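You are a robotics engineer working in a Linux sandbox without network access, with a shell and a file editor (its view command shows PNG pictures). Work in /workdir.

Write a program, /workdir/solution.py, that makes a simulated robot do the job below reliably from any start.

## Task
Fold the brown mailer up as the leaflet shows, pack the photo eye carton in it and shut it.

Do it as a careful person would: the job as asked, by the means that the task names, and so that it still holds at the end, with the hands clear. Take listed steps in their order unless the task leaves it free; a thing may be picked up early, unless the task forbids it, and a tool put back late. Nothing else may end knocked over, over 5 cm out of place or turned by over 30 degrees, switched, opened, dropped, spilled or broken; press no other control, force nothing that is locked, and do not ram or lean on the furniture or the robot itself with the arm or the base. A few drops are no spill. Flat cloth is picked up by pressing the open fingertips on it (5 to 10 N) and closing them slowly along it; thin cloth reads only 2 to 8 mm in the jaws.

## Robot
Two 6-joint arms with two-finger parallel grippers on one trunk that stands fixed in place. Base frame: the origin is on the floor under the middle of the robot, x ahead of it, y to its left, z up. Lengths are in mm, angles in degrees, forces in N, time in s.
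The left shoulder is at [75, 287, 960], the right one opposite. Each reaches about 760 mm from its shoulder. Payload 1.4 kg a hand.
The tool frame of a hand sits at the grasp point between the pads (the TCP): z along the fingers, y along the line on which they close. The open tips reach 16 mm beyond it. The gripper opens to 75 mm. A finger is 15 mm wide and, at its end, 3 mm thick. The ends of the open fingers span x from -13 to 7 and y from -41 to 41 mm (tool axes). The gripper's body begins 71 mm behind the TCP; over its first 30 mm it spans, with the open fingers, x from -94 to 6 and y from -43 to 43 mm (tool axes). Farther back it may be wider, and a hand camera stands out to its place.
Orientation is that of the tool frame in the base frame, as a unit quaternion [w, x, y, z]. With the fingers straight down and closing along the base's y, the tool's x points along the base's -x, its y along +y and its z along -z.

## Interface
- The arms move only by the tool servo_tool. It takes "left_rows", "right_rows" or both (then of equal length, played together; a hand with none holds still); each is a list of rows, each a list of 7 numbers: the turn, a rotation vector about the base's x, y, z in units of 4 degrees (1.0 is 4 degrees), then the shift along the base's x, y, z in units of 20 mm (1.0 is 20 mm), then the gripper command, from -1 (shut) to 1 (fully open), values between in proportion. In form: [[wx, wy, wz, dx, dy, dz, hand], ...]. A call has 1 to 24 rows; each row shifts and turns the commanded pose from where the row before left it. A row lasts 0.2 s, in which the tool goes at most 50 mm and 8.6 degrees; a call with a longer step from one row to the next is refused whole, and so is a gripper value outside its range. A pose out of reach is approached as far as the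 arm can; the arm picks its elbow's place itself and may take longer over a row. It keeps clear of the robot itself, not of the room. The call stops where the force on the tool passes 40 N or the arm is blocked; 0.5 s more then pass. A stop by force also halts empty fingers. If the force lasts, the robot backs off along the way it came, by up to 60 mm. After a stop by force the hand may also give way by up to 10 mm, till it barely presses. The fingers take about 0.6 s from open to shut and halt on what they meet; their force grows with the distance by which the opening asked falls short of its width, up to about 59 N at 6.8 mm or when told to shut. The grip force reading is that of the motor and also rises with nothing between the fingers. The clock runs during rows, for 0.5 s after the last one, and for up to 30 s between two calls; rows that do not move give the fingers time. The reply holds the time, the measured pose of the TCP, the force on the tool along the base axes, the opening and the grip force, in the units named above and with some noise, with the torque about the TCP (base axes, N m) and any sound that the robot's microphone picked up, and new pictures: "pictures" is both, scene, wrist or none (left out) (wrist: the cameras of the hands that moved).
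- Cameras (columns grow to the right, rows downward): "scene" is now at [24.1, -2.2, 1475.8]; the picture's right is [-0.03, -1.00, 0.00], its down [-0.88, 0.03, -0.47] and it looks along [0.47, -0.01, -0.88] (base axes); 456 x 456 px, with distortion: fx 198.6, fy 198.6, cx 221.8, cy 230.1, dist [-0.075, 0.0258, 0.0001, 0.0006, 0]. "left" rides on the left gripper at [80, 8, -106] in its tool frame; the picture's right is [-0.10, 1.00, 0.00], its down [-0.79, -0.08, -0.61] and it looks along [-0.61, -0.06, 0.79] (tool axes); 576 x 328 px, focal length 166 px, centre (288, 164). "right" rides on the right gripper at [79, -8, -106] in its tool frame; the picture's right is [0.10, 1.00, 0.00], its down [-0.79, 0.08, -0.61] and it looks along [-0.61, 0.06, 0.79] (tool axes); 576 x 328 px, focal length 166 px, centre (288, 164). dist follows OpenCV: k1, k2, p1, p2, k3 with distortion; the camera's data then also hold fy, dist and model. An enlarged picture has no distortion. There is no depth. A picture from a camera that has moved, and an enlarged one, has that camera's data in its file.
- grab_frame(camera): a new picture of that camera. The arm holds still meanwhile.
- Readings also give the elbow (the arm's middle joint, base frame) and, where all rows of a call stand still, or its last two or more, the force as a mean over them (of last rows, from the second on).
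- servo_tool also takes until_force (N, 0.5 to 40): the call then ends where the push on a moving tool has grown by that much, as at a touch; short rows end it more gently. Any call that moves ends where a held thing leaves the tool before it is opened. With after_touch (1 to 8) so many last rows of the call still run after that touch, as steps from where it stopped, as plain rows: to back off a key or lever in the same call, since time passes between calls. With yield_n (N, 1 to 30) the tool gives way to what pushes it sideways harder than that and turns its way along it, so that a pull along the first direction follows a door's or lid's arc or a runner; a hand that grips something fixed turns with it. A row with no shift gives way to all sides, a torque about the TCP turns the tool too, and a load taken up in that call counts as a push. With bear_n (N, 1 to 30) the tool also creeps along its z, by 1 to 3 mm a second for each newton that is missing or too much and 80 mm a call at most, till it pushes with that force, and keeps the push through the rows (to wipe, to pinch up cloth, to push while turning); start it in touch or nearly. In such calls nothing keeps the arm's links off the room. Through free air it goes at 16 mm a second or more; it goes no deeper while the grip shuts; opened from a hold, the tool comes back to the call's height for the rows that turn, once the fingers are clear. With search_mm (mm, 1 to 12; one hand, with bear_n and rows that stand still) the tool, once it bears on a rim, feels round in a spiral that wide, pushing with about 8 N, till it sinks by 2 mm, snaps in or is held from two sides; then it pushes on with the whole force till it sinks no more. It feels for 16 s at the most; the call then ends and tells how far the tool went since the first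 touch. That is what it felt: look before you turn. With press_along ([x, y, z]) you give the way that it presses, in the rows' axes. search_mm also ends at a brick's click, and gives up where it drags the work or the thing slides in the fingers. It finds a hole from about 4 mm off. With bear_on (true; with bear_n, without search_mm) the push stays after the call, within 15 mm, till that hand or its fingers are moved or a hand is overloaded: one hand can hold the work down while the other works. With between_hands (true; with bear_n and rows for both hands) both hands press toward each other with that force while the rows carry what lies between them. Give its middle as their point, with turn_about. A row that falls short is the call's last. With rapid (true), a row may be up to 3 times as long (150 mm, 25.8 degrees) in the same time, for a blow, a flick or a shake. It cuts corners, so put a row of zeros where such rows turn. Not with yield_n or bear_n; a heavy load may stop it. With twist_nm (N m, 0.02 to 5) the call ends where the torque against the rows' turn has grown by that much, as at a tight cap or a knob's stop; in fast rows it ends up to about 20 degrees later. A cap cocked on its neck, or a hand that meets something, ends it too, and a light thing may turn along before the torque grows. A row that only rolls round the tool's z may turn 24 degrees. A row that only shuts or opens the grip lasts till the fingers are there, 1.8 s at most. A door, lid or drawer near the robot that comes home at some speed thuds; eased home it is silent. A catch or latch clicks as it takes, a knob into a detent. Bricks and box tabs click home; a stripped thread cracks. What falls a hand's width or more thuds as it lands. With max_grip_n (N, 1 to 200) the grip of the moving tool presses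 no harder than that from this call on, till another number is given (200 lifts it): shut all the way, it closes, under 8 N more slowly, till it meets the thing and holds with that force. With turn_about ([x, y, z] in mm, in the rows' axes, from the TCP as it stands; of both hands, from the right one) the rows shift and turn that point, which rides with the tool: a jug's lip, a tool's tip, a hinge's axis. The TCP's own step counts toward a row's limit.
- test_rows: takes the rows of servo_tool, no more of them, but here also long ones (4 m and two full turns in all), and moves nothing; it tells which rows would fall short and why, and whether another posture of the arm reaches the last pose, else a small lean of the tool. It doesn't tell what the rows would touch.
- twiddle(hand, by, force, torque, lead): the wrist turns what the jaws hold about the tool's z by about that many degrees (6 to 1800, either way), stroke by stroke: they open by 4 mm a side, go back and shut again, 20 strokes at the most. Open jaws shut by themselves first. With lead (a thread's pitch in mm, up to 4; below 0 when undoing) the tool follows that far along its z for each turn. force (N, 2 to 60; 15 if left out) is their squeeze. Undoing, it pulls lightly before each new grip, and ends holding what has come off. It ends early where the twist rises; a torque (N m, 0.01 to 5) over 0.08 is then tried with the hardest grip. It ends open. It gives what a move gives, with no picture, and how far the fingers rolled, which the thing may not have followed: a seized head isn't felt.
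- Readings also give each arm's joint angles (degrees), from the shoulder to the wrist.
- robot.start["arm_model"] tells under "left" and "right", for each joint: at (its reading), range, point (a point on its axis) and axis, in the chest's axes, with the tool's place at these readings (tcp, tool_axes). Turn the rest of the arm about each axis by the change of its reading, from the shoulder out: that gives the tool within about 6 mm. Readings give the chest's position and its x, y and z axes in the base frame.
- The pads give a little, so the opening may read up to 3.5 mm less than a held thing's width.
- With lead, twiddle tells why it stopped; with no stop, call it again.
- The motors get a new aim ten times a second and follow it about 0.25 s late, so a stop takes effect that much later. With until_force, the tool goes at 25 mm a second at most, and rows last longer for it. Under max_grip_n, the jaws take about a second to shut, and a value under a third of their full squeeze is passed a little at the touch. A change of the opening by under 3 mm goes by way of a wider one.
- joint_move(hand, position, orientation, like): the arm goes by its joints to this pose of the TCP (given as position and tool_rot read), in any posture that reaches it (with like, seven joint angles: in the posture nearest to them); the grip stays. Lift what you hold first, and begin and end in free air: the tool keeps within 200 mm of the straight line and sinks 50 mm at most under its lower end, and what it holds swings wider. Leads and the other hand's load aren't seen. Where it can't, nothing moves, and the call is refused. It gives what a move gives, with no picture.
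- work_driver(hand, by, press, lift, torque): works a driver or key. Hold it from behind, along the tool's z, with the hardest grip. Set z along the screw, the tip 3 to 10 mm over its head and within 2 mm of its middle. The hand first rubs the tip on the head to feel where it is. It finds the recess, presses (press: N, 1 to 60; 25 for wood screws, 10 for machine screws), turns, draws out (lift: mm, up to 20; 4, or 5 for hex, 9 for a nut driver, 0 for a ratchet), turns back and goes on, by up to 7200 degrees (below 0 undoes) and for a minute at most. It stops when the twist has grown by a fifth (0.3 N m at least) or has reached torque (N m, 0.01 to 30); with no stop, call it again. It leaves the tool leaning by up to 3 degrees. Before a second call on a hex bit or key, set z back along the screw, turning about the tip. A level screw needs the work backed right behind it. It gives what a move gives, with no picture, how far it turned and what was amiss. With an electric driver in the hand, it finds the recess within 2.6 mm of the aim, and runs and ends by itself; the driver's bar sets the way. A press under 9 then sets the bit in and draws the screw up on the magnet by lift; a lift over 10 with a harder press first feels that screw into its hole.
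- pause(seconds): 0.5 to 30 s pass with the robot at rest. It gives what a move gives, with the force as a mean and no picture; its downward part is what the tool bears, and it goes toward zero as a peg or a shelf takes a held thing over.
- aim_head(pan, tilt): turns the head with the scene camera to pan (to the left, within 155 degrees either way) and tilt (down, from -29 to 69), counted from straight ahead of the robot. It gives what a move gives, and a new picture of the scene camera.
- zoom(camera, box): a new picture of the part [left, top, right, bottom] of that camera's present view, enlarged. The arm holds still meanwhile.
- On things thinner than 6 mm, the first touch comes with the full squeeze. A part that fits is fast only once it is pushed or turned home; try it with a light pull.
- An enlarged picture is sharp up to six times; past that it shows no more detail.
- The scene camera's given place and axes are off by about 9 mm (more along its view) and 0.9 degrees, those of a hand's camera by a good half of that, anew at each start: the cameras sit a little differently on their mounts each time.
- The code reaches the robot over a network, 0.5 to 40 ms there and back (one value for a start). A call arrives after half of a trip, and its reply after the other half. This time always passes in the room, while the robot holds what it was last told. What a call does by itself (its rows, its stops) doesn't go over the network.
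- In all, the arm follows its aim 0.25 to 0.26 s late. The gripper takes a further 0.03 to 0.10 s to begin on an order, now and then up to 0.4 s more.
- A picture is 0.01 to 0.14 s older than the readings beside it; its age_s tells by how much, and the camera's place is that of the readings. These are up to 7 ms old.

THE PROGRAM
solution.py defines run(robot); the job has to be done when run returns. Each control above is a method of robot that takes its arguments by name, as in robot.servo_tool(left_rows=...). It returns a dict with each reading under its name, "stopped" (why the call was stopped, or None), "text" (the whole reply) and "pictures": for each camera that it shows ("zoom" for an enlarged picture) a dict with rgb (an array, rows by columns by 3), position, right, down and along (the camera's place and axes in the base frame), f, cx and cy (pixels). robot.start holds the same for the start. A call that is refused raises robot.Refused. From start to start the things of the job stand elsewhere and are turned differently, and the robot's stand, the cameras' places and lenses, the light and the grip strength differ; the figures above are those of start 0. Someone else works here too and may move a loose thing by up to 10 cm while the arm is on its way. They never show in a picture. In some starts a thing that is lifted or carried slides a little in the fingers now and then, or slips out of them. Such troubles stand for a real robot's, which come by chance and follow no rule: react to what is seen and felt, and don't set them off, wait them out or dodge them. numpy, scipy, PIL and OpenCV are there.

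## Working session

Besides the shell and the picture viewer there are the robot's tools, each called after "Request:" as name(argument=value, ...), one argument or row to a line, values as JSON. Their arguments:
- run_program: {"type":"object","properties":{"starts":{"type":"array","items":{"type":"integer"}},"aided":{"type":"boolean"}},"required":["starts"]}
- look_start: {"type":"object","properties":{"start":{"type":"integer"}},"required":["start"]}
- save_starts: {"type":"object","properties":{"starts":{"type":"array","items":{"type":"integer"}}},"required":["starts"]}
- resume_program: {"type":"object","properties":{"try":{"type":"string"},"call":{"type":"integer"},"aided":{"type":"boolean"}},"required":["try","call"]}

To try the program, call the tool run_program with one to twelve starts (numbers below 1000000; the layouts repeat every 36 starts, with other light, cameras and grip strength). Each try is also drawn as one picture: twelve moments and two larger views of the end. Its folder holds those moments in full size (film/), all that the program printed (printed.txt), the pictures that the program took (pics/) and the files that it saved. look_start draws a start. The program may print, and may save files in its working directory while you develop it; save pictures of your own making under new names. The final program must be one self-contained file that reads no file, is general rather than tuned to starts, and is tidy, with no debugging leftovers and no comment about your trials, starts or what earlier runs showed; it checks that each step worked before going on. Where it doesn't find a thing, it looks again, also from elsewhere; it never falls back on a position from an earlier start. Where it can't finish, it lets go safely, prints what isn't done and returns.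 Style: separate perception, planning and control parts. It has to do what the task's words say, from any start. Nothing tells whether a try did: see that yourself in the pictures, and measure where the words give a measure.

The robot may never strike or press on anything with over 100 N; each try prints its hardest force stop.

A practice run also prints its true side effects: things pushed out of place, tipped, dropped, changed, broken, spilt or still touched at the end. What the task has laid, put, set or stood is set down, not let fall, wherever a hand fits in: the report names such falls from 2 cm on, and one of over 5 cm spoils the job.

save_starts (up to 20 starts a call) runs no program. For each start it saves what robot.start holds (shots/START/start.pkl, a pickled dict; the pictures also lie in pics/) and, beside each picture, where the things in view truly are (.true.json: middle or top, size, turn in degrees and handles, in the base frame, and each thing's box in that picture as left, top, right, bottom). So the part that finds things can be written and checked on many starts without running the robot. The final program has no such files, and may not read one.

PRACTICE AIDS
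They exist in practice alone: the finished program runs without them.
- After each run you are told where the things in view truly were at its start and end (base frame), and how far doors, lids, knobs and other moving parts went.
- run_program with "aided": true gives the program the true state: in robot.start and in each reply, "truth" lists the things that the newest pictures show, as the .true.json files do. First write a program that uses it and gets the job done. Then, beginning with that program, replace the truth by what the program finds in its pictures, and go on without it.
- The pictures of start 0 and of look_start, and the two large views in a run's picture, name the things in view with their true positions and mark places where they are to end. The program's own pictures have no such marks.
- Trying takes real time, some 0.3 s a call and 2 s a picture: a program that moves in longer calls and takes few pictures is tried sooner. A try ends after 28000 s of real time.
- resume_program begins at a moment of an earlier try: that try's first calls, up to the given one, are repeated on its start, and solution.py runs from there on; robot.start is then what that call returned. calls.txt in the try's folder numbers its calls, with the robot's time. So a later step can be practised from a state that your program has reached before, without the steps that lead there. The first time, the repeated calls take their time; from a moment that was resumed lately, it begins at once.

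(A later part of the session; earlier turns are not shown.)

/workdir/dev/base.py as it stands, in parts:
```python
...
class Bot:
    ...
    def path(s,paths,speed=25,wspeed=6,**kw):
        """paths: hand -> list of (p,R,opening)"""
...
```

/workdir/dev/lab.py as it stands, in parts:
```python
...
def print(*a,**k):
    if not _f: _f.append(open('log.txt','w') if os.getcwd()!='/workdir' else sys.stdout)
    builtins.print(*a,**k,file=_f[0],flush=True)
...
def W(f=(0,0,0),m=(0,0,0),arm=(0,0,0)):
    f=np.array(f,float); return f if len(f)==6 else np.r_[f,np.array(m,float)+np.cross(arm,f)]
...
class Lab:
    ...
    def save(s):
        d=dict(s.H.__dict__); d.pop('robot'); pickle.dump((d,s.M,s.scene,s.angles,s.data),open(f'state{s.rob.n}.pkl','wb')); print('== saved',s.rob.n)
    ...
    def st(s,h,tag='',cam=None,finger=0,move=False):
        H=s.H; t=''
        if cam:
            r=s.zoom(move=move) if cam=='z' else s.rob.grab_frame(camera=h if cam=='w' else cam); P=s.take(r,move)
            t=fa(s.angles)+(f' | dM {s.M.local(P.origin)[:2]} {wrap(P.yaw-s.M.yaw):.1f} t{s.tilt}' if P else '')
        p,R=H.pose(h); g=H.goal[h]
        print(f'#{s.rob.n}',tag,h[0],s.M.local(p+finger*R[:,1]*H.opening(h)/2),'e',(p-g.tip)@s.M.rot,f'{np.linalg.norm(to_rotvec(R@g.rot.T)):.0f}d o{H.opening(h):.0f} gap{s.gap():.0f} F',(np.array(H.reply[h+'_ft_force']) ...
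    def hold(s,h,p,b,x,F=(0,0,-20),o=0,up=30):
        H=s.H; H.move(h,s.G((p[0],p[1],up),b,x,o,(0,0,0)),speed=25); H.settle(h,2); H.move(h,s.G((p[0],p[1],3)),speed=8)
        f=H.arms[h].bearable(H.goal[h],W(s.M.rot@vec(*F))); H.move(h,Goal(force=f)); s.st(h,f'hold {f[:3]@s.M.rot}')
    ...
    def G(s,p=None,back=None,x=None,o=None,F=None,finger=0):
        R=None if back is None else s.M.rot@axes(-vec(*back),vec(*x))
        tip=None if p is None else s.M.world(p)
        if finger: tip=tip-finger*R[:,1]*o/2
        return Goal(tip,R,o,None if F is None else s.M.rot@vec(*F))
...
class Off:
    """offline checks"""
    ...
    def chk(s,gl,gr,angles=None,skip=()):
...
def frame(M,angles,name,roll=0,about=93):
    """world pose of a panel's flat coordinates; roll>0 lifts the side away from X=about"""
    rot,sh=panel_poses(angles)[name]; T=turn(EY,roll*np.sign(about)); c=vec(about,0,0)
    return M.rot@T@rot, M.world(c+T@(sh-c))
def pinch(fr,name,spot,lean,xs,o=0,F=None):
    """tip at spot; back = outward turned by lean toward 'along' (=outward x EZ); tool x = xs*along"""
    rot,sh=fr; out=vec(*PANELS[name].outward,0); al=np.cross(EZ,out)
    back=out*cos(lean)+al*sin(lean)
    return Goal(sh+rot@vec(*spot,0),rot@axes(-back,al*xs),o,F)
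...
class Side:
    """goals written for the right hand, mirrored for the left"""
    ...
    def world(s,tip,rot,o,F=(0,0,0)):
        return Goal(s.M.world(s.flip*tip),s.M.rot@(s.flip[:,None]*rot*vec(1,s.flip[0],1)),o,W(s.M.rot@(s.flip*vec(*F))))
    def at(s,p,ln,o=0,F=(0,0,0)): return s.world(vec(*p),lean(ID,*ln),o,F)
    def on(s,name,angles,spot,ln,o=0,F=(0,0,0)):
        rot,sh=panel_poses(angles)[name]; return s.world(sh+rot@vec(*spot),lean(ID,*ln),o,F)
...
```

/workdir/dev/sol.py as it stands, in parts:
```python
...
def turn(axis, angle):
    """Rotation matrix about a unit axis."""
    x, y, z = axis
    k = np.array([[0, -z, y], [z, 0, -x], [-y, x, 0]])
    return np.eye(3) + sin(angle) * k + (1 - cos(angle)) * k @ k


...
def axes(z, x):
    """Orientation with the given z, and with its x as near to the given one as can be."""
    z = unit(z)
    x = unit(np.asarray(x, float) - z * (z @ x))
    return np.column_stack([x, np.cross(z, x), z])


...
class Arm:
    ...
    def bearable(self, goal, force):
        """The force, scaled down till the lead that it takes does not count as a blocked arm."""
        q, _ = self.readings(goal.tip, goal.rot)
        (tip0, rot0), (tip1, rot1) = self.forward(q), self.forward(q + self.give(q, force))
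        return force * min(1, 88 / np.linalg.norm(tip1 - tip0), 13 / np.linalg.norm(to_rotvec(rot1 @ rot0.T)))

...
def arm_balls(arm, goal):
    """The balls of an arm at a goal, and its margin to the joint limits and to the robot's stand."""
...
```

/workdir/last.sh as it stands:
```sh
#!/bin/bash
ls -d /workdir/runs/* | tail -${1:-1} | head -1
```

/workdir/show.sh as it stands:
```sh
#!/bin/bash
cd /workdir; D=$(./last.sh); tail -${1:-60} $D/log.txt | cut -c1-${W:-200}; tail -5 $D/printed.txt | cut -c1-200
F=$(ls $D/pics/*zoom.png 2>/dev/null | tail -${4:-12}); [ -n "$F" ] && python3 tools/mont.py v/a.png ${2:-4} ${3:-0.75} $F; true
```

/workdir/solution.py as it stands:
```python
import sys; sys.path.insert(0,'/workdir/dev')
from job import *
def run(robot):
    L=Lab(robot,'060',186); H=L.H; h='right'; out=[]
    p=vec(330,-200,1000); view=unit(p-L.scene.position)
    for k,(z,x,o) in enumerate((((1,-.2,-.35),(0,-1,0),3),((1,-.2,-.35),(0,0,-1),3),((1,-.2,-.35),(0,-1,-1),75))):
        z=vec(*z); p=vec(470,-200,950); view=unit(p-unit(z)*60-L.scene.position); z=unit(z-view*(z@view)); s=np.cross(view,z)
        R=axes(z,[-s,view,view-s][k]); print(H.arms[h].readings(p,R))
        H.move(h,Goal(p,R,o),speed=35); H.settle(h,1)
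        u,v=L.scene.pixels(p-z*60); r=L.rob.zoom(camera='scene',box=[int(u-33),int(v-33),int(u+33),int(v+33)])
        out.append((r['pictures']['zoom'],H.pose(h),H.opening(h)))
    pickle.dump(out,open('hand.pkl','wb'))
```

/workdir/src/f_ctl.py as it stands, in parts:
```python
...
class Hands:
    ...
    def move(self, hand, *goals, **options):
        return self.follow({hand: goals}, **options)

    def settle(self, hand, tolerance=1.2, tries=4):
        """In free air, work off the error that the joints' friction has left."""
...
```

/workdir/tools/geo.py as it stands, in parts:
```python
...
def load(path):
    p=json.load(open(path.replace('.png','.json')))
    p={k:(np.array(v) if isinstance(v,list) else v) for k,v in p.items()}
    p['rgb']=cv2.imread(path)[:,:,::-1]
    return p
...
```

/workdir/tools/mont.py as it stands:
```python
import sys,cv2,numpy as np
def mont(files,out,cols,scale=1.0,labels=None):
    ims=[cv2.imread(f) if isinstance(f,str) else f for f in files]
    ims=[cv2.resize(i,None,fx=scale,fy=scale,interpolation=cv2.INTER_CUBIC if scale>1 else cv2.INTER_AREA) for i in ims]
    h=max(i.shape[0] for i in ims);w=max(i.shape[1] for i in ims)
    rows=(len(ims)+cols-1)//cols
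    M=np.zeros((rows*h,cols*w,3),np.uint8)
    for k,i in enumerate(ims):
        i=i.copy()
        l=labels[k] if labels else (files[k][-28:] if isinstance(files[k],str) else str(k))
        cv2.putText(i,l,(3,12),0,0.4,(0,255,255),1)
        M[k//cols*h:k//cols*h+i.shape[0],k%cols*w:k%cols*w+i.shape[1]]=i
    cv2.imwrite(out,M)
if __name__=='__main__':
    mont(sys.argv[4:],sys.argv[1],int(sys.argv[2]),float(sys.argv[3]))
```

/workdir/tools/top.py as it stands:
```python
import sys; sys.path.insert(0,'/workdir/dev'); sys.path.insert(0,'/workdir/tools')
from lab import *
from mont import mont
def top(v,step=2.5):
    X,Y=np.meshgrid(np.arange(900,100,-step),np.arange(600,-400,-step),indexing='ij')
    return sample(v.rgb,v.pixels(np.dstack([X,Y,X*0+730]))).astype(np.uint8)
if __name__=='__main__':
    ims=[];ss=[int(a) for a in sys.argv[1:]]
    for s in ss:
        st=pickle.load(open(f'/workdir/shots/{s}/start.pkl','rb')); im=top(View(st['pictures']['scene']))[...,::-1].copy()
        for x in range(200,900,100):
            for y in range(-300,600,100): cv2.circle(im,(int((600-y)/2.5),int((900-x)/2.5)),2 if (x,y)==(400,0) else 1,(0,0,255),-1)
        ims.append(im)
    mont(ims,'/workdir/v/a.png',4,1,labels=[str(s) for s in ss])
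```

View /workdir/runs/060_start14/film.png

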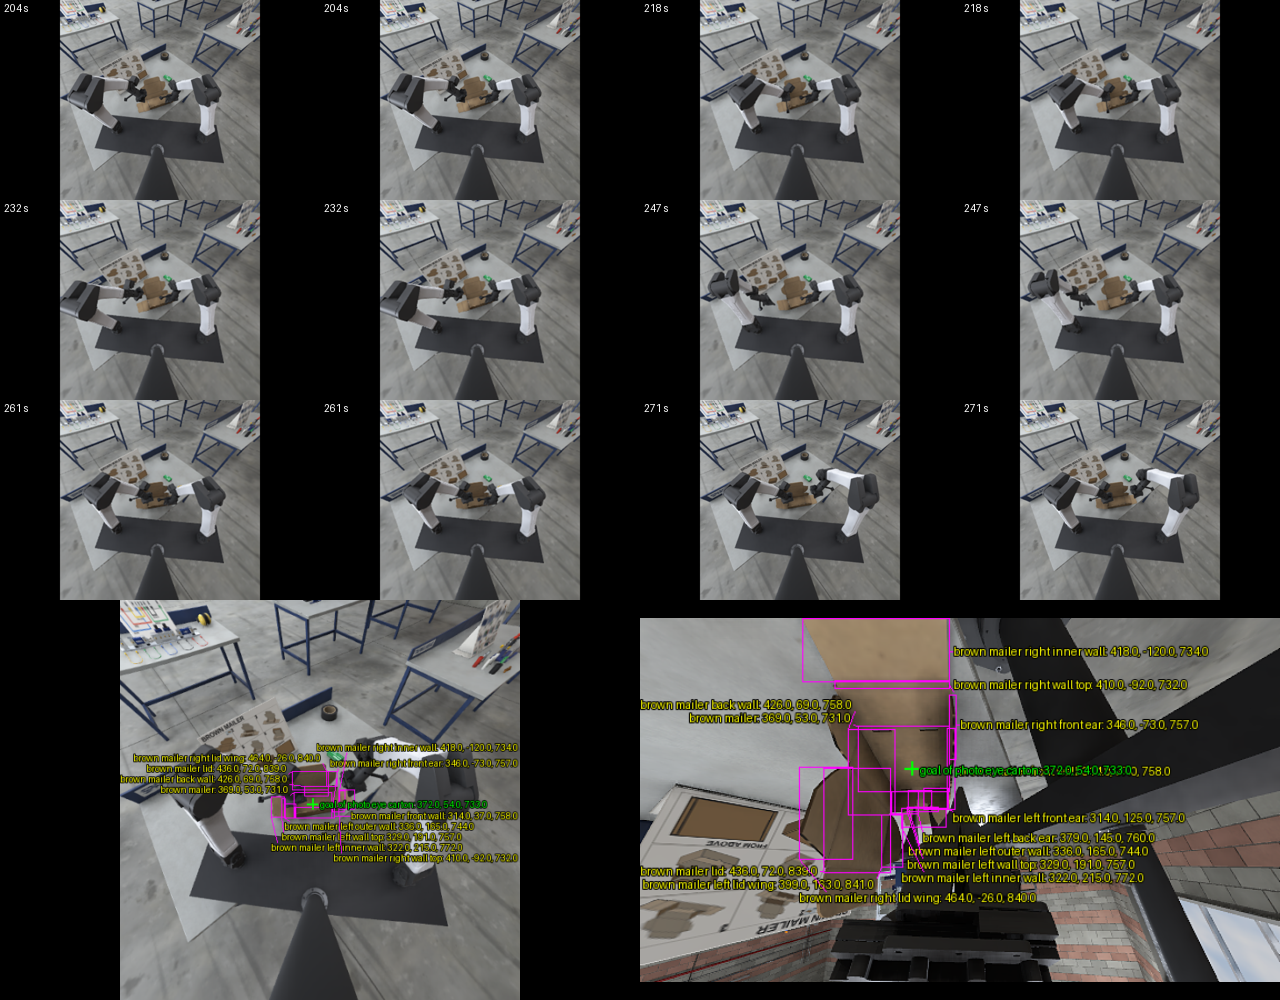

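```bash
cd /workdir; cat runs/052*/log.txt | cut -c1-200; cat runs/052*/solution.py | sed -n 3,40p | cut -c1-220; ls runs/04[7-9]*/*.pkl runs/05*/*.pkl; cat runs/048*/solution.py | sed -n 3,40p | cut -c1-220;  cat runs/048*/log.txt | cut -c1-200
```

```text
#116 start l [-61.5 136.2  91.4] e [-2.4  8.1  3.5] 3d o0 gap240 F [-2. -5.  1.] B=63 F=62 | dM [0. 0.] 0.0 t1
[337.5  22.7 -53.6]
#118 90 [-0.3 -1.4  1.3] l:lim35,st89 r:lim23,st41 l [-32.7  62.7  59.5] e [-2.7  5.1  4.2] 2d o0 gap167 F [-4. -3.  1.] B=76 F=52 | dM [-7.6 -9.8] 2.9 t1
#118  r [ 57.2 -77.5  24.6] e [-4.9 -4.5  3.4] 3d o2 gap167 F [ 0. -1.  4.] 
#120 130 [ 1.1  1.3 -0.6] l:lim47,st98 r:lim17,st29 l [-32.6  29.3  49.9] e [-2.6 -2.6 12.2] 1d o0 gap140 F [3. 4. 2.] B=114 F=41 | dM [-8.7 -8.3] 3.9 t0
#120  r [ 57.1 -78.   20.6] e [-5.  -1.8  2.6] 3d o2 gap140 F [ 1. -1.  5.] 
#122 150 [ 1.8  1.1 -0.1] l:lim55,st100 r:lim9,st17 l [-35.7  20.2  33. ] e [-5.7  0.4  8. ] 1d o0 gap129 F [3. 4. 3.] B=136 RB=-2 F=36 | dM [-10.   -6.3] 4.2 t0
#122  r [ 56.4 -76.7  19. ] e [-5.7  0.9  2.7] 3d o2 gap129 F [ 1. -2.  5.] 
#124 168 [ 3.4  2.1 -0.1] l:lim57,st99 r:lim9,st16 l [-35.7  18.2  28.9] e [-5.7  3.6 15.1] 2d o0 gap127 F [-1.  5. 12.] B=139 LB=-4 RB=-4 F=36 | dM [-9.9 -6.2] 4.2 t0
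#124  r [ 56.2 -76.9  18.9] e [-5.9  0.6  2.7] 3d o2 gap127 F [ 1. -2.  2.] 
#126 off [ 0.9 -1.6  2.2] l:lim35,st90 r:lim31,st58 l [-31.9  98.2  71.8] e [-1.9  7.2  4.7] 3d o0 gap185 F [ 0. -1. -2.] B=70 F=55 | dM [-4.1  1.7] 3.1 t4
#126  r [ 60.3 -63.4  33.5] e [-1.8  5.9  9.7] 3d o2 gap185 F [ 0.  0. -3.] 
== saved 126
def run(robot):
    L=Lab(robot,'051',115); H=L.H; G=L.G; lean=15; spot=[62.1,-82.2]; peak={'front':100,'back':134}
    def P(f,down=0,Fh=0,X=0):
        g=pinch(frame(L.M,{'front':f},'front'),'front',spot,lean,-1)
        Mf=.55*crease_moment('front',f,peak['front']); hinge=L.M.world((62,-56.5,1.5))
        w=W(vec(0,0,-down),-Mf*L.M.rot[:,0],hinge-g.tip)+W(L.M.rot@vec(0,Fh,0),arm=L.M.world((X,0,0))-g.tip)
        return g._replace(force=w)
    def A(a,F=0,clear=0,az=60,el=37,roll=60,X=-30,Y=100):
        b=vec(-cos(el)*cos(az),cos(el)*sin(az),sin(el)); R=L.M.rot@axes(-b,vec(0,-1,0))@turn(EZ,roll)
        return push(L.M,{'back':a},'back',(X,Y),R,F,clear=clear)
    h='left'; L.st(h,'start','z',move=True); print(L.M.values())
    def stage(tag,*rows):
        H.follow({'left':[A(a,F,el=el,Y=Y,az=az) for a,F,f,el,Y,az in rows],'right':[P(f,5,F*sin(a)*.7,-30) for a,F,f,el,Y,az in rows]},speed=12); L.st(h,f'{tag} {wristF(L,h)} '+L.chk(),'z'); L.st('right')
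    stage('90',(63,0,60,37,150,48),(80,.3,55,37,130,55),(95,.8,50,37,110,60))
    stage('130',(110,1.5,45,42,100,60),(130,3,40,50,100,60))
    stage('150',(140,3.5,35,55,100,60),(152,4,35,58,100,60))
    stage('168',(160,4,35,60,100,60),(168,4,35,60,100,60))
    stage('off',(150,2,35,58,100,60),(130,1,35,50,100,60),(110,.6,40,42,100,60),(90,0,50,37,110,60),(70,0,60,37,130,55)); L.save()
runs/047_start14/state105.pkl
runs/047_start14/state117.pkl
runs/047_start14/state66.pkl
runs/048_start14/state83.pkl
runs/048_start14/state89.pkl
runs/049_start14/state104.pkl
runs/050_start14/state102.pkl
runs/051_start14/state115.pkl
runs/052_start14/state126.pkl
runs/053_start14/state146.pkl
runs/054_start14/state146.pkl
runs/055_start14/state169.pkl
runs/056_start14/state168.pkl
runs/057_start14/state167.pkl
runs/058_start14/state178.pkl
runs/058_start14/state182.pkl
runs/058_start14/state188.pkl
runs/058_start14/state192.pkl
runs/059_start14/state187.pkl
runs/059_start14/state189.pkl
runs/059_start14/state191.pkl
def run(robot):
    L=Lab(robot,'047',66); H=L.H; G=L.G
    h='right'; lean=15; tilt=35
    def g(a,e,o,F=0,out=0):
        rot,sh=frame(L.M,{'front':a},'front'); edge=sh+rot@vec(62,-109.3-out,-1.5)
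        R=pinch(frame(L.M,{'front':90-tilt},'front'),'front',(0,0),lean,-1).rot
        down=L.M.rot@vec(0,sin(tilt),-cos(tilt)); inw=L.M.rot@vec(0,cos(tilt),sin(tilt))
        return Goal(edge+down*e+inw*o/2,R,o,inw*F+rot[:,2]*F*.3)
    fs=1 if g(0,0,0).rot[:,1]@L.M.rot[:,1]<0 else -1
    H.move(h,g(0,-90,75,0,12),g(0,-10,75,0,12),speed=35); H.settle(h,1.5)
    H.move(h,g(0,18,75,0,10),g(0,18,75,0,0),speed=6); L.st(h,'in',None,fs)
    H.move(h,g(6,18,75,1.3),g(12,18,75,2.5),g(20,19,75,3),speed=5); L.st(h,f'20 {wristF(L,h)}','w',fs)
    H.move(h,g(28,20,70,3),g(36,22,60,3),speed=5); L.st(h,f'36 {wristF(L,h)}','w',fs)
    H.move(h,g(45,25,45,3),g(53,30,24,3.5),speed=6); L.st(h,f'53 {wristF(L,h)}','w',fs)
    spot=[62,-79]
    def P(a,base=None,o=0,F=0): return pinch(fr2(base or tilted(L.M),{'front':a},'front'),'front',spot,lean,-1,o,vec(0,0,-F))
    H.move(h,P(55,o=10)._replace(force=H.goal[h].force*.6),P(55),Goal(),Goal()); L.st(h,f'pinched g{H.reply[h+"_grasp_force"]}','z',move=True)
    rot,sh=frame(L.M,{'front':55},'front'); spot=((H.tip(h)-sh)@rot)[:2]; print('spot',spot)
    L.lift('left',60); H.move('left',G((-170,40,130),(-.3,0,1),(0,-1,0)),speed=35); L.save()
    H.move(h,P(65,F=3),P(80,F=3),P(92,F=3),P(104,F=3),spin=5); L.st(h,'104 '+L.chk(),'z')
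    H.move(h,P(90,F=2),P(75,F=1),P(62),spin=5); L.st(h,'62','w',move=True)
    H.move(h,P(64,tilted(L.M,6,20)),speed=5,spin=2); L.st(h,'lifted','z'); print(seen(L,['left lid wing','lid','back wall','left inner wall','right inner wall','tuck flap'])); L.save()
    L.rob.grab_frame(camera='left'); print(seen(L,['left lid wing','lid','back wall','left inner wall','right inner wall','tuck flap']))
#73 in r [ 62.4 -96.9 -15.8] e [ 0.3  2.1 -1. ] 0d o75 gap44 F [ 0. -2.  3.] 
#75 20 [-0.   2.3  1.6] r [ 61.9 -94.1   1.6] e [-0.2  1.7 -1. ] 0d o75 gap39 F [ 1. -4. -8.] F=17 | dM [0. 0.] 0.0 t0
#77 36 [-0.3  2.4  1.8] r [ 64.2 -87.5  11.7] e [ 2.   0.1 -1.6] 0d o60 gap40 F [-1. -3. -9.] F=28 | dM [-0.7  1.7] 0.7 t0
#79 53 [0.1 4.3 3. ] r [ 63.3 -73.5  15.2] e [ 1.3 -1.2 -2.9] 0d o24 gap41 F [ 1. -5.  2.] F=39 | dM [-1.9  4.9] 2.6 t0
#81 pinched g52.9 r [ 62.1 -70.5  23.1] e [1.9 7.5 3.2] 3d o2 gap41 F [-1.  2.  1.] F=52 | dM [0. 0.] 0.0 t0
spot [ 62.1 -82.2]
== saved 83
#85 104 l:lim40,st50 r:lim29,st91 r [ 66.  -38.7  28.1] e [ 3.9 11.6  1.6] 3d o2 gap152 F [ 0. -3.  6.] Ro=2 F=100 | dM [ 2.9 12.7] 1.1 t1
#87 62 r [ 62.2 -67.6  26.5] e [2.5 2.  2.3] 0d o2 gap211 F [-1.  1.  2.] F=62 | dM [0. 0.] 0.0 t1
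#89 lifted r [ 68.7 -62.6  42.3] e [ 3.9  3.6 -2.8] 1d o2 gap216 F [-1.  0. -2.] Ro=2 F=63 | dM [3.6 2. ] 1.0 t7
Lw[-100.6  165.4   27. ] B[ 1.3 85.1 18. ] Li[-174.1   -1.    42. ] Ri[181.5   5.3   6. ]
== saved 89
Lw[-100.6  165.4   27. ] B[ 1.3 85.1 18. ] Li[-174.6   -1.8   42. ] Ri[181.5   5.3   6. ]
```

```bash
cd /workdir; cat > /tmp/t.py <<'E'
import sys; sys.path.insert(0,'/workdir/dev')
from opt import *
O=Off(337,24,-57)
S=Side(O.M,'right')
for p,ln in (((40,-100,40),(15,-20,0)),((40,-15,20),(15,-10,0)),((40,-15,20),(15,-10,-90)),((40,-15,20),(10,-5,180)),((40,-15,20),(10,-5,90))):
    print(p,ln,O.chk(O.G((-50,35,3),(-.35,.1,1),(1,0,0),0,(0,0,0))._replace(force=NO_FORCE),S.at(p,ln,0,(0,0,-25))))
E
python3 /tmp/t.py; grep -n "hold(" runs/047*/solution.py | cut -c1-200; head -3 runs/048*/solution.py
```

```text
(40, -100, 40) (15, -20, 0) l: lim -35 stand  86 leaf 190 r: lim  27 stand -27 leaf 381  gap 104
(40, -15, 20) (15, -10, 0) l: lim -35 stand  86 leaf 190 r: lim  41 stand  65 leaf 302  gap   7
(40, -15, 20) (15, -10, -90) l: lim -35 stand  86 leaf 190 r: lim  60 stand  82 leaf 289  gap   6
(40, -15, 20) (10, -5, 180) l: lim -35 stand  86 leaf 190 r: lim  27 stand  96 leaf 303  gap  28
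(40, -15, 20) (10, -5, 90) l: lim -35 stand  86 leaf 190 r: lim -53 stand  44 leaf 307  gap  28
6:    L.hold('left',(-25,-35),(-.36,.18,1),(-1,0,0),(1,-1,-18),up=20); L.save()
import sys; sys.path.insert(0,'/workdir/dev')
from lab import *
def run(robot):
```

```bash
cd /workdir; cat > solution.py <<'E'
import sys; sys.path.insert(0,'/workdir/dev')
from job import *
def run(robot):
    L=Lab(robot,'048',83); H=L.H; G=L.G; h='right'; S=Side(L.M,h); spot=[62.1,-82.2]
    P=lambda a,o=0,r=0: pinch(frame(L.M,{'front':a},'front'),'front',[spot[0],spot[1]-r],15,-1,o,NO_FORCE)
    L.hold('left',(-62,32),(-.36,.18,1),(-1,0,0),(0,0,-18),up=40)
    H.move(h,P(70),P(90),P(110),P(120),spin=5); L.st(h,'120 '+L.chk(),'z')
    H.move(h,P(100),P(70),P(62),P(62,20),P(62,20,50),spin=5); L.st(h,'off '+L.chk(),'z')
    def T(a,F=0,r=44,t=-5): return S.on('front',{'front':a},(45,-56.5-r,t),(15,np.interp(a,(60,110,150),(-20,-20,-8)),-60),0,(0,F*sin(a),F*cos(a)))
    H.move(h,T(62,0,90,-25),T(62,0,44,-20),speed=15); H.settle(h,2)
    H.move(h,T(75,1),T(100,2),T(120,3),T(135,4,t=-2),speed=8); L.st(h,'135 '+L.chk(),'z')
    for a,F in ((142,8),(150,14),(158,20),(165,28)):
        g=T(a,0,t=-2); g=g._replace(force=H.arms[h].bearable(g,W(L.M.rot@vec(0,F*.2,-F)))); H.move(h,g,speed=5); L.st(h,f'{a} {F} '+L.chk(),'z')
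    H.move(h,T(140,3),T(120,1),T(100),T(80),T(70,0,44,-20),T(70,0,90,-20),speed=8); L.st(h,'off','z'); L.save()
E
```

```text
(no output)
```

Request:
resume_program(
  try="runs/048_start14",
  call=83,
  aided=true,
)

```text
start 14: the program ran to its end; ended at 156 s after 24 calls; force stops 0; side effects: mailer is still touched; picture: runs/062_start14/film.png
truly, at the start (base frame, mm): brown mailer middle [382.0, 86.0, 731.0], turned -81.0 degrees; photo eye carton middle [549.0, -175.0, 743.0], turned 117.0 degrees; brown mailer inside top [386.0, 86.0, 733.0], turned -81.0 degrees; brown mailer left front ear middle [283.0, 185.0, 731.0], turned to -0.0 degrees (shut 90.0, open 0.0); brown mailer front wall middle [301.0, 72.0, 731.0], turned to 0.0 degrees (shut 90.0, open 0.0); brown mailer left outer wall middle [363.0, 204.0, 731.0], turned to -0.0 degrees (shut 90.0, open 0.0); brown mailer left wall top middle [358.0, 233.0, 731.0], turned to 0.0 degrees (shut 90.0, open 0.0); brown mailer left inner wall middle [353.0, 262.0, 731.0], turned to 0.0 degrees (shut 90.0, open 0.0); brown mailer left back ear middle [444.0, 212.0, 731.0], turned to 0.0 degrees (shut 90.0, open 0.0); brown mailer back wall middle [465.0, 99.0, 731.0], turned to -0.0 degrees (shut 90.0, open 0.0); brown mailer right front ear middle [321.0, -41.0, 731.0], turned to -0.0 degrees (shut 90.0, open 0.0); brown mailer right outer wall middle [402.0, -33.0, 731.0], turned to -0.0 degrees (shut 90.0, open 0.0); brown mailer left lid wing middle [529.0, 212.0, 731.0], turned to 0.0 degrees (shut 90.0, open 0.0); brown mailer right wall top middle [407.0, -62.0, 731.0], turned to 0.0 degrees (shut 90.0, open 0.0); brown mailer right back ear middle [482.0,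 -14.0, 731.0], turned to 0.0 degrees (shut 90.0, open 0.0); brown mailer lid middle [545.0, 112.0, 731.0], turned to -0.0 degrees (shut 90.0, open 0.0)
truly, at the end (base frame, mm): brown mailer middle [342.0, 24.0, 731.0], turned -58.0 degrees; photo eye carton middle [549.0, -175.0, 743.0], turned 117.0 degrees; brown mailer inside top [346.0, 26.0, 733.0], turned -58.0 degrees; brown mailer left outer wall middle [279.0, 126.0, 732.0], turned to 0.1 degrees (shut 90.0, open 0.0); brown mailer left back ear middle [351.0, 164.0, 732.0], turned to 0.2 degrees (shut 90.0, open 0.0); brown mailer back wall middle [413.0, 68.0, 731.0], turned to 0.0 degrees (shut 90.0, open 0.0); brown mailer left wall top middle [263.0, 151.0, 732.0], turned to 0.2 degrees (shut 90.0, open 0.0); brown mailer right front ear middle [338.0, -108.0, 756.0], turned to -38.3 degrees (shut 90.0, open 0.0); brown mailer front wall middle [293.0, -7.0, 758.0], turned to 87.0 degrees (shut 90.0, open 0.0); brown mailer left front ear middle [223.0, 78.0, 756.0], turned to -38.3 degrees (shut 90.0, open 0.0); brown mailer left inner wall middle [248.0, 176.0, 732.0], turned to -0.0 degrees (shut 90.0, open 0.0); brown mailer left lid wing middle [430.0, 197.0, 732.0], turned to 0.0 degrees (shut 90.0, open 0.0); brown mailer lid middle [482.0, 110.0, 732.0], turned to -0.0 degrees (shut 90.0, open 0.0); brown mailer right outer wall middle [406.0, -78.0, 732.0], turned to 0.1 degrees (shut 90.0, open 0.0); brown mailer right wall top middle [421.0, -104.0, 732.0], turned to 0.3 degrees (shut 90.0, open 0.0); brown mailer right back ear middle [472.0, -31.0, 732.0], turned to 0.4 degrees (shut 90.0, open 0.0)
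truly, parts that move: brown mailer left front ear turns from 90 (shut) to 0 (open) degrees: -0 at the start, -77.6 to 0.1 on the way, -38.3 at the end; brown mailer front wall turns from 90 (shut) to 0 (open) degrees: 0 at the start, 0 to 161.1 on the way, 87 at the end; brown mailer left outer wall turns from 90 (shut) to 0 (open) degrees: -0 at the start, -0 to 0.2 on the way, 0.1 at the end; brown mailer left wall top turns from 90 (shut) to 0 (open) degrees: 0 at the start, 0 to 0.2 on the way, 0.2 at the end; brown mailer left inner wall turns from 90 (shut) to 0 (open) degrees: 0 at the start, 0 to 0 on the way, -0 at the end; brown mailer left back ear turns from 90 (shut) to 0 (open) degrees: 0 at the start, 0 to 0.2 on the way, 0.2 at the end; brown mailer back wall turns from 90 (shut) to 0 (open) degrees: -0 at the start, -0 to 0.3 on the way, 0 at the end; brown mailer right front ear turns from 90 (shut) to 0 (open) degrees: -0 at the start, -77.6 to -0 on the way, -38.3 at the end
```

```bash
cd /workdir; rm -f v/a.png; W=260 ./show.sh 30 4 0.6 8
```

```text
#87 hold [  0.   0. -18.] l [-65.9  29.1   2.8] e [-3.9 -2.9 -0.2] 1d o0 gap115 F [ 1.  0. 16.] 
#89 120 l:lim50,st84 r:lim5,st59 r [ 61.7 -41.   25.2] e [-0.4  2.7  1.4] 2d o2 gap4 F [-1. -5.  4.] F=118 | dM [0.4 2.3] 1.4 t0
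#91 off l:lim50,st84 r:lim26,st46 r [ 66.5 -86.6  68.4] e [4.4 5.4 0.1] 1d o20 gap113 F [-0.  3. -1.] F=55 | dM [0.1 1.3] 0.7 t0
#97 135 l:lim50,st84 r:lim64,st112 r [ 45.2 -31.8  31.1] e [ 0.2 -5.  -2.9] 1d o0 gap-4 F [-2. -8.  3.] F=134 | dM [0.1 1.3] 0.7 t0
#99 142 8 l:lim50,st84 r:lim60,st106 r [ 45.8 -30.6  29. ] e [ 0.8 -7.5 -1.2] 1d o0 gap-9 F [ 0. -6. 11.] LF=-4 RF=-4 F=138 | dM [0.1 1.3] 0.7 t0
#101 150 14 l:lim50,st84 r:lim57,st99 r [ 46.2 -27.6  25.5] e [ 1.2 -8.2  0.3] 2d o0 gap-14 F [-1. -7. 16.] LF=-17 RF=-17 F=143 | dM [0.1 1.3] 0.7 t0
#103 158 20 l:lim50,st84 r:lim57,st95 r [ 46.  -25.2  21.2] e [ 1.  -8.7  1.3] 2d o0 gap-17 F [ 2. -8. 23.] LF=-33 RF=-33 F=149 | dM [0.1 1.3] 0.7 t0
#105 165 28 l:lim50,st84 r:lim58,st90 r [ 46.6 -21.2  12.6] e [ 1.6 -6.7 -2.2] 1d o0 gap-20 F [  3. -14.  29.] LF=-78 RF=-78 F=161 | dM [0.2 1.5] 0.9 t0
#107 off r [  48.  -108.7   75.3] e [ 3.  -2.6 -3.9] 1d o0 gap81 F [ 1.  0. -2.] LF=-38 RF=-38 F=87 | dM [0.2 1.5] 0.9 t0
== saved 107
```

View /workdir/v/a.png

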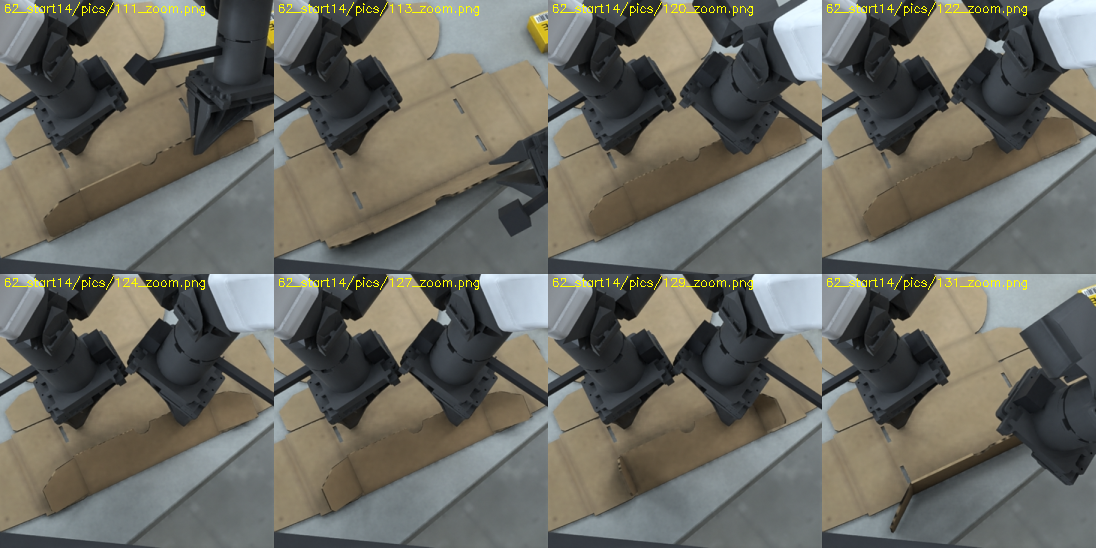

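```bash
cd /workdir
sed -n 4,30p runs/050*/solution.py | cut -c1-250; cut -c1-190 runs/050*/log.txt; sed -n 4,30p runs/051*/solution.py | cut -c1-250; cut -c1-190 runs/051*/log.txt
```

```text
    L=Lab(robot,'048',83); H=L.H; G=L.G; lean=15; spot=[62.1,-82.2]; peak={'front':55,'back':0}
    def P(f,p=0,down=0,Fh=0,X=0):
        T=turn(EX,-p); c=vec(0,56.5,1.5); base=(L.M.rot@T,L.M.world(c-T@c))
        g=pinch(fr2(base,{'front':f},'front'),'front',spot,lean,-1)
        Mf=crease_moment('front',f,peak['front']); Mb=crease_moment('back',p,peak['back']) if p>0 else 0
        Fn=(Mb-Mf+14*cos(p))/113; hinge=base[1]+base[0]@vec(62,-56.5,1.5)
        w=W(base[0]@vec(0,down,Fn) if p>0 else vec(0,0,min(Fn,0)-down),-Mf*L.M.rot[:,0],hinge-g.tip)
        w+=W(L.M.rot@vec(0,Fh,0),arm=L.M.world((X,0,0))-g.tip)
        return g._replace(force=w)
    L.hold('left',(-40,86),(-.5,.55,1),(-1,-.5,0),(0,0,-18),up=30)
    h='right'
    H.move(h,*[P(55-.55*p,p,1.5) for p in (5,15,30,45)],speed=10); L.st(h,'45 '+L.chk(),'z')
    H.move(h,*[P(55-.55*p,p,1.5) for p in (60,75,88)],speed=10); L.st(h,'88 '+L.chk(),'z'); peak['back']=88
    H.move(h,*[P(f,p,1) for f,p in ((15,70),(26,46))],speed=15); L.st(h,'46','w')
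    g=P(26,46); L.lift('left',10); H.move('left',G((-110,150,70),(-.7,.5,1),(-1,-.5,0)),speed=25)
    peak['back']=0
    H.move(h,*[P(f,p)._replace(force=NO_FORCE) for f,p in ((35,35),(45,20),(55,5))],P(62,0,2),speed=12); L.st(h,'down','z',move=True)
    H.move(h,P(80,0,3),P(100,0,4),spin=5); L.st(h,'100','z',move=True); L.save()
#90 hold [  0.   0. -18.] l [-42.4  85.1   0.3] e [-2.4 -0.9 -2.7] 1d o0 gap183 F [-1. -2. 17.] 
#92 45 l:lim51,st79 r:lim29,st127 r [ 65.7 -30.2 101.3] e [ 3.6 -0.3 -4.9] 2d o2 gap152 F [-1. -6.  0.] B=40 F=34 | dM [ 2.6 16.4] 1.8 t41
#94 88 l:lim51,st79 r:lim7,st82 r [ 63.2  66.5 140.2] e [ 1.1 11.9  0.1] 5d o2 gap85 F [ -1. -10.   1.] B=91 | dM [ 1.6 61.1] 2.1 t91
#96 46 r [ 65.5 -26.7 106.1] e [ 3.4  3.2 -1.2] 2d o2 gap150 F [ 0.  4. -0.] B=44 F=27 | dM [ 2.8 19.1] 1.8 t45
#100 down r [ 61.4 -69.   24.8] e [3.2 3.7 0.7] 1d o2 gap277 F [ 1. -5.  9.] B=32 F=60 | dM [0. 0.] 0.0 t1
#102 100 r [ 61.9 -52.8  27.6] e [0.7 4.7 0.8] 1d o2 gap199 F [ 0. -3. 11.] Ro=2 B=32 F=98 | dM [0. 0.] 0.0 t1
== saved 102
    L=Lab(robot,'050',102); H=L.H; G=L.G; lean=15; spot=[62.1,-82.2]; peak={'front':100,'back':91}
    def P(f,down=0,Fh=0,X=0):
        g=pinch(frame(L.M,{'front':f},'front'),'front',spot,lean,-1)
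        Mf=.55*crease_moment('front',f,peak['front']); hinge=L.M.world((62,-56.5,1.5))
        w=W(vec(0,0,-down),-Mf*L.M.rot[:,0],hinge-g.tip)+W(L.M.rot@vec(0,Fh,0),arm=L.M.world((X,0,0))-g.tip)
        return g._replace(force=w)
    def A(a,F=0,clear=0,az=45,el=37,roll=60,X=-70,Y=160):
        b=vec(-cos(el)*cos(az),cos(el)*sin(az),sin(el)); R=L.M.rot@axes(-b,vec(0,-1,0))@turn(EZ,roll)
        return push(L.M,{'back':a},'lid',(X,Y),R,F,clear=clear)
    h='left'; g=A(32,clear=6); print(L.M.local(g.tip))
    H.move(h,G((-190,130,100)),g._replace(tip=g.tip+L.M.rot@vec(-90,0,25)),speed=25); H.move(h,g._replace(tip=g.tip+L.M.rot@vec(-40,0,0)),g,speed=12); L.st(h,'behind '+L.chk(),'z')
    def stage(tag,*rows):
        H.follow({'left':[A(a,F,el=el) for a,F,f,el in rows],'right':[P(f,5,F*sin(a)*.7,-70) for a,F,f,el in rows]},speed=12); L.st(h,f'{tag} {wristF(L,h)} '+L.chk(),'z'); L.st('right')
    stage('60',(45,.4,100,37),(60,.7,100,37))
    stage('90',(75,1,100,37),(90,1.3,95,37))
    stage('120',(105,1.4,80,40),(120,1.4,62,45))
    stage('150',(135,1.4,58,50),(150,1.4,56,55))
    stage('off',(130,1,58,50),(110,.6,60,42),(90,.2,62,37),(62,0,62,37)); L.save()
[-70.  182.   -4.1]
   #103 ! stopped in row 8 (left hand): the arm was blocked; the commanded pose is now the measured one the left forearm leant on something, up to 23 N stopped in row 8 (left hand): the arm 
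   #104 ! None the left forearm leant on something, up to 9 N
#105 behind l:lim29,st53 r:lim30,st93 l [-74.6 190.2   2.8] e [-4.6  8.2  6.9] 3d o0 gap243 F [-7. -0.  8.] B=32 F=99 | dM [0.1 0.2] -0.1 t1
#107 60 [ 1.6 -1.1  2.3] l:lim34,st98 r:lim31,st92 l [-72.7 122.7  90.5] e [-2.7  4.4  5.2] 2d o0 gap157 F [ 2.  5. -2.] B=61 F=94 lid=2 | dM [-2.4  9.2] 1.1 t3
#107  r [ 60.2 -42.6  35.2] e [-1.9  9.4  8.4] 3d o2 gap157 F [-0. -3.  1.] 
#109 90 [ 1.5 -1.3  2.4] l:lim34,st114 r:lim31,st99 l [-71.7  67.2 112.5] e [-1.7  4.2  7.5] 2d o0 gap120 F [ 2.  6. -2.] B=82 F=95 lid=3 | dM [-2.9  0.7] 2.1 t2
#109  r [ 60.2 -50.4  33.5] e [-1.9  3.9  6.4] 2d o2 gap120 F [-0.  3. -2.] 
#111 120 [ 1.3 -0.1  1. ] l:lim42,st85 r:lim33,st73 l [-73.   17.9 100.1] e [-3.   7.8  5.9] 2d o0 gap160 F [ 3.  5. -0.] Ro=2 B=84 F=84 lid=2 | dM [ -4.  -22.2] 3.3 t19
#111  r [ 60.2 -81.2  28.1] e [ -1.9 -12.6   3.9] 4d o2 gap160 F [-1.  0. -1.] 
#113 150 [ 2.1 -1.4  1.5] l:lim48,st46 r:lim27,st57 l [-73.  -14.7  60.6] e [-3.  16.1  3.5] 4d o0 gap135 F [-1.  4.  4.] Ro=2 B=134 F=73 | dM [ -6.5 -20.9] 4.4 t15
#113  r [ 58.8 -82.3  25.8] e [ -3.3 -11.4   3. ] 4d o2 gap135 F [ 1. -4.  7.] 
#115 off [-0.1 -1.6  1.2] l:lim35,st99 r:lim33,st68 l [-72.9 122.5  91.4] e [-2.9  8.   3.5] 3d o0 gap240 F [-2. -5.  1.] B=63 F=62 | dM [ -3.9 -10.1] 3.2 t1
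#115  r [ 60.9 -73.3  28.1] e [-1.2 -4.7  4. ] 2d o2 gap240 F [ 1.  0. -2.] 
== saved 115
```

```bash
cd /workdir; cat > /tmp/t.py <<'E'
import json,glob,numpy as np
for s in range(18):
    f=glob.glob(f'shots/{s}/pics/*scene*.true.json')[0]; T={t['name']:t for t in json.load(open(f))['things']}
    if s==0: print([k for k in T if 'mailer' not in k])
    o=f'{s:2d}'
    for k in T:
        if k.startswith('brown mailer '): continue
        t=T[k]; c=t.get('centre') or t.get('top'); o+=f" | {k[:6]} n{(c[0]+c[1])/2**.5:4.0f} s{(c[0]-c[1])/2**.5:4.0f} {t.get('yaw',0):4.0f}"
    print(o)
E
python3 /tmp/t.py; python3 tools/top.py 1 3 5 8 11 14 >/dev/null; ls -t v | head -2
```

```text
['photo eye carton']
 0 | brown  n 265 s 227  -37 | photo  n 317 s 472   79
 1 | brown  n 387 s 228  -81 | photo  n 350 s 569   32
 2 | brown  n 301 s 166  -31 | photo  n 239 s 506  -68
 3 | brown  n 250 s 288  -36 | photo  n 280 s 571   87 | leafle n 680 s 221  -62
 4 | brown  n 384 s 149  -13 | photo  n 400 s 539   39
 5 | brown  n 380 s 192  -58 | photo  n 330 s 489 -149
 6 | brown  n 437 s 269   18 | photo  n 397 s 500 -117
 7 | brown  n 374 s 186  -56 | photo  n 361 s 448   79
 8 | brown  n 238 s 317  -69 | photo  n 277 s 529 -173
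 9 | brown  n 211 s 161  -35 | photo  n 282 s 500 -144
10 | brown  n 323 s 209   15 | photo  n 264 s 477 -152
11 | brown  n 216 s 293  -55 | photo  n 185 s 566  168
12 | brown  n 255 s 115  -25 | photo  n 290 s 458 -109
13 | brown  n 397 s 159  -80 | photo  n 353 s 436 -128
14 | brown  n 331 s 209  -81 | photo  n 264 s 512  117
15 | brown  n 380 s 109  -65 | photo  n 413 s 543 -143
16 | brown  n 331 s 192  -34 | photo  n 267 s 470  138
17 | brown  n 373 s 213  -25 | photo  n 358 s 552   58
a.png
017_start5.png
```

View /workdir/v/a.png

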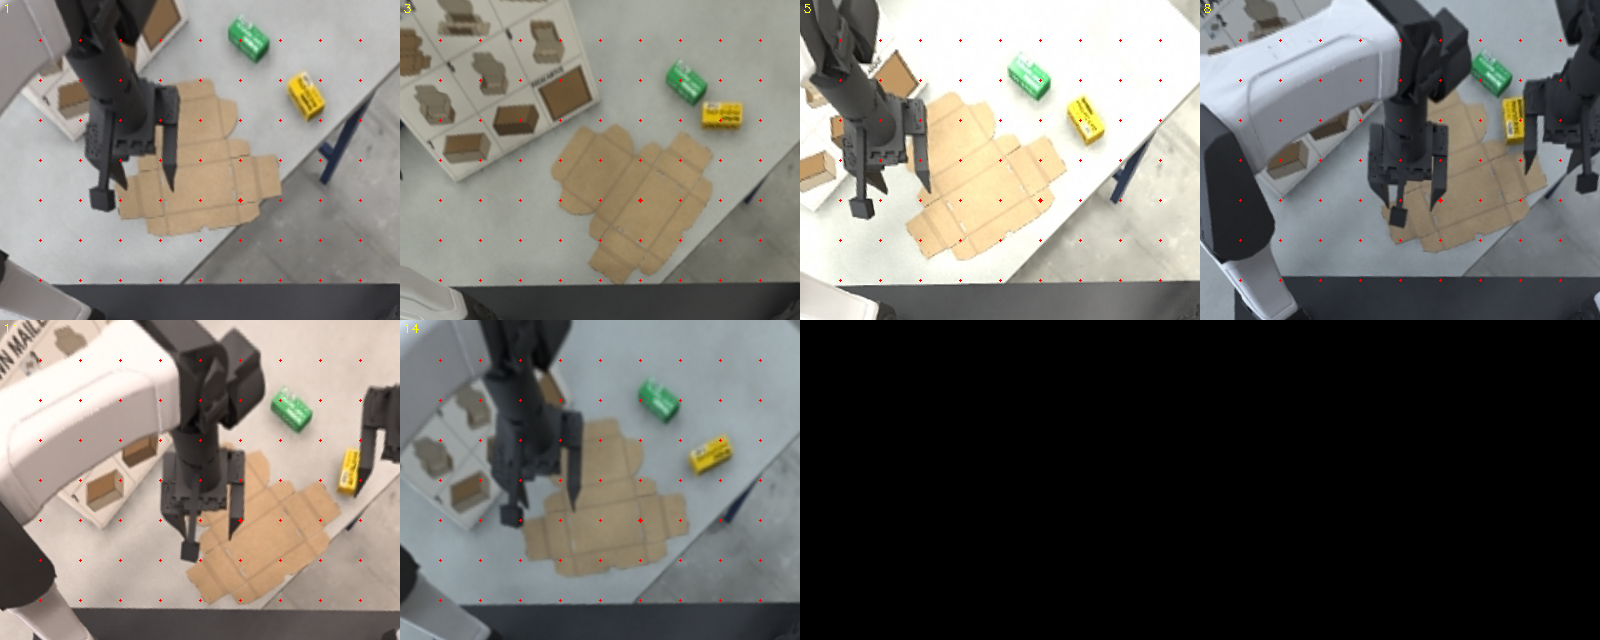

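```bash
cd /workdir; cat > /tmp/t.py <<'E'
import sys; sys.path.insert(0,'/workdir/dev')
from opt import *
import json
O=Off(338,24,-57); M=O.M
b=vec(-cos(37)*cos(45),cos(37)*sin(45),sin(37)); R=M.rot@axes(-b,vec(0,-1,0))@turn(EZ,60)
for p in ((-110,150,70),(-190,130,100),(-160,182,21),(-70,182,-4)):
    g=Goal(M.world(p),R,0,NO_FORCE); B=arm_balls(O.arms['left'],g); print(p,g.tip,O.chk(g,None),B[0][[3,5,7,10]].round().tolist())
for s in range(18):
    for f in glob.glob(f'shots/{s}/pics/*.true.json'):
        for t in json.load(open(f))['things']:
            if 'mailer' not in t['name'] and 'photo' not in t['name']: print(s,t)
E
python3 /tmp/t.py | cut -c1-330; grep -o "leaflet[^;]*;" runs/051*/printed.txt | head -2; cat runs/051*/calls.txt | sed -n 103,105p | cut -c1-300
```

```text
(-110, 150, 70) [403.9 197.9 800. ] l: lim  25 stand  90 leaf  47  [[346.0, 314.0, 1144.0], [427.0, 318.0, 1069.0], [493.0, 321.0, 1001.0], [539.0, 323.0, 908.0]]
(-190, 130, 100) [343.5 254.2 830. ] l: lim  18 stand 107 leaf  49  [[306.0, 354.0, 1174.0], [382.0, 370.0, 1096.0], [444.0, 384.0, 1025.0], [472.0, 390.0, 926.0]]
(-160, 182, 21) [403.5 257.3 751. ] l: lim  21 stand  72 leaf -28  [[369.0, 360.0, 1101.0], [443.0, 374.0, 1020.0], [503.0, 386.0, 948.0], [533.0, 392.0, 849.0]]
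(-70, 182, -4) [452.5 181.8 726. ] l: lim  28 stand  55 leaf  -8  [[391.0, 303.0, 1071.0], [472.0, 303.0, 996.0], [539.0, 304.0, 929.0], [589.0, 304.0, 839.0]]
3 {'name': 'leaflet', 'centre': [637.0, 324.0, 863.0], 'size': [420.0, 193.0, 265.0], 'yaw': -62.0, 'tilt': 0, 'foot_top_z': [730.0, 995.0], 'box': [-15, 103, 150, 258]}
3 {'name': 'leaflet', 'centre': [637.0, 324.0, 863.0], 'size': [420.0, 193.0, 265.0], 'yaw': -62.0, 'tilt': 0, 'foot_top_z': [730.0, 995.0], 'box': [436, 183, 576, 311]}
3 {'name': 'leaflet', 'centre': [637.0, 324.0, 863.0], 'size': [420.0, 193.0, 265.0], 'yaw': -62.0, 'tilt': 0, 'foot_top_z': [730.0, 995.0], 'box': [169, 135, 320, 326]}
103 149.2 s servo_tool
104 152.2 s servo_tool
105 152.2 s zoom
```

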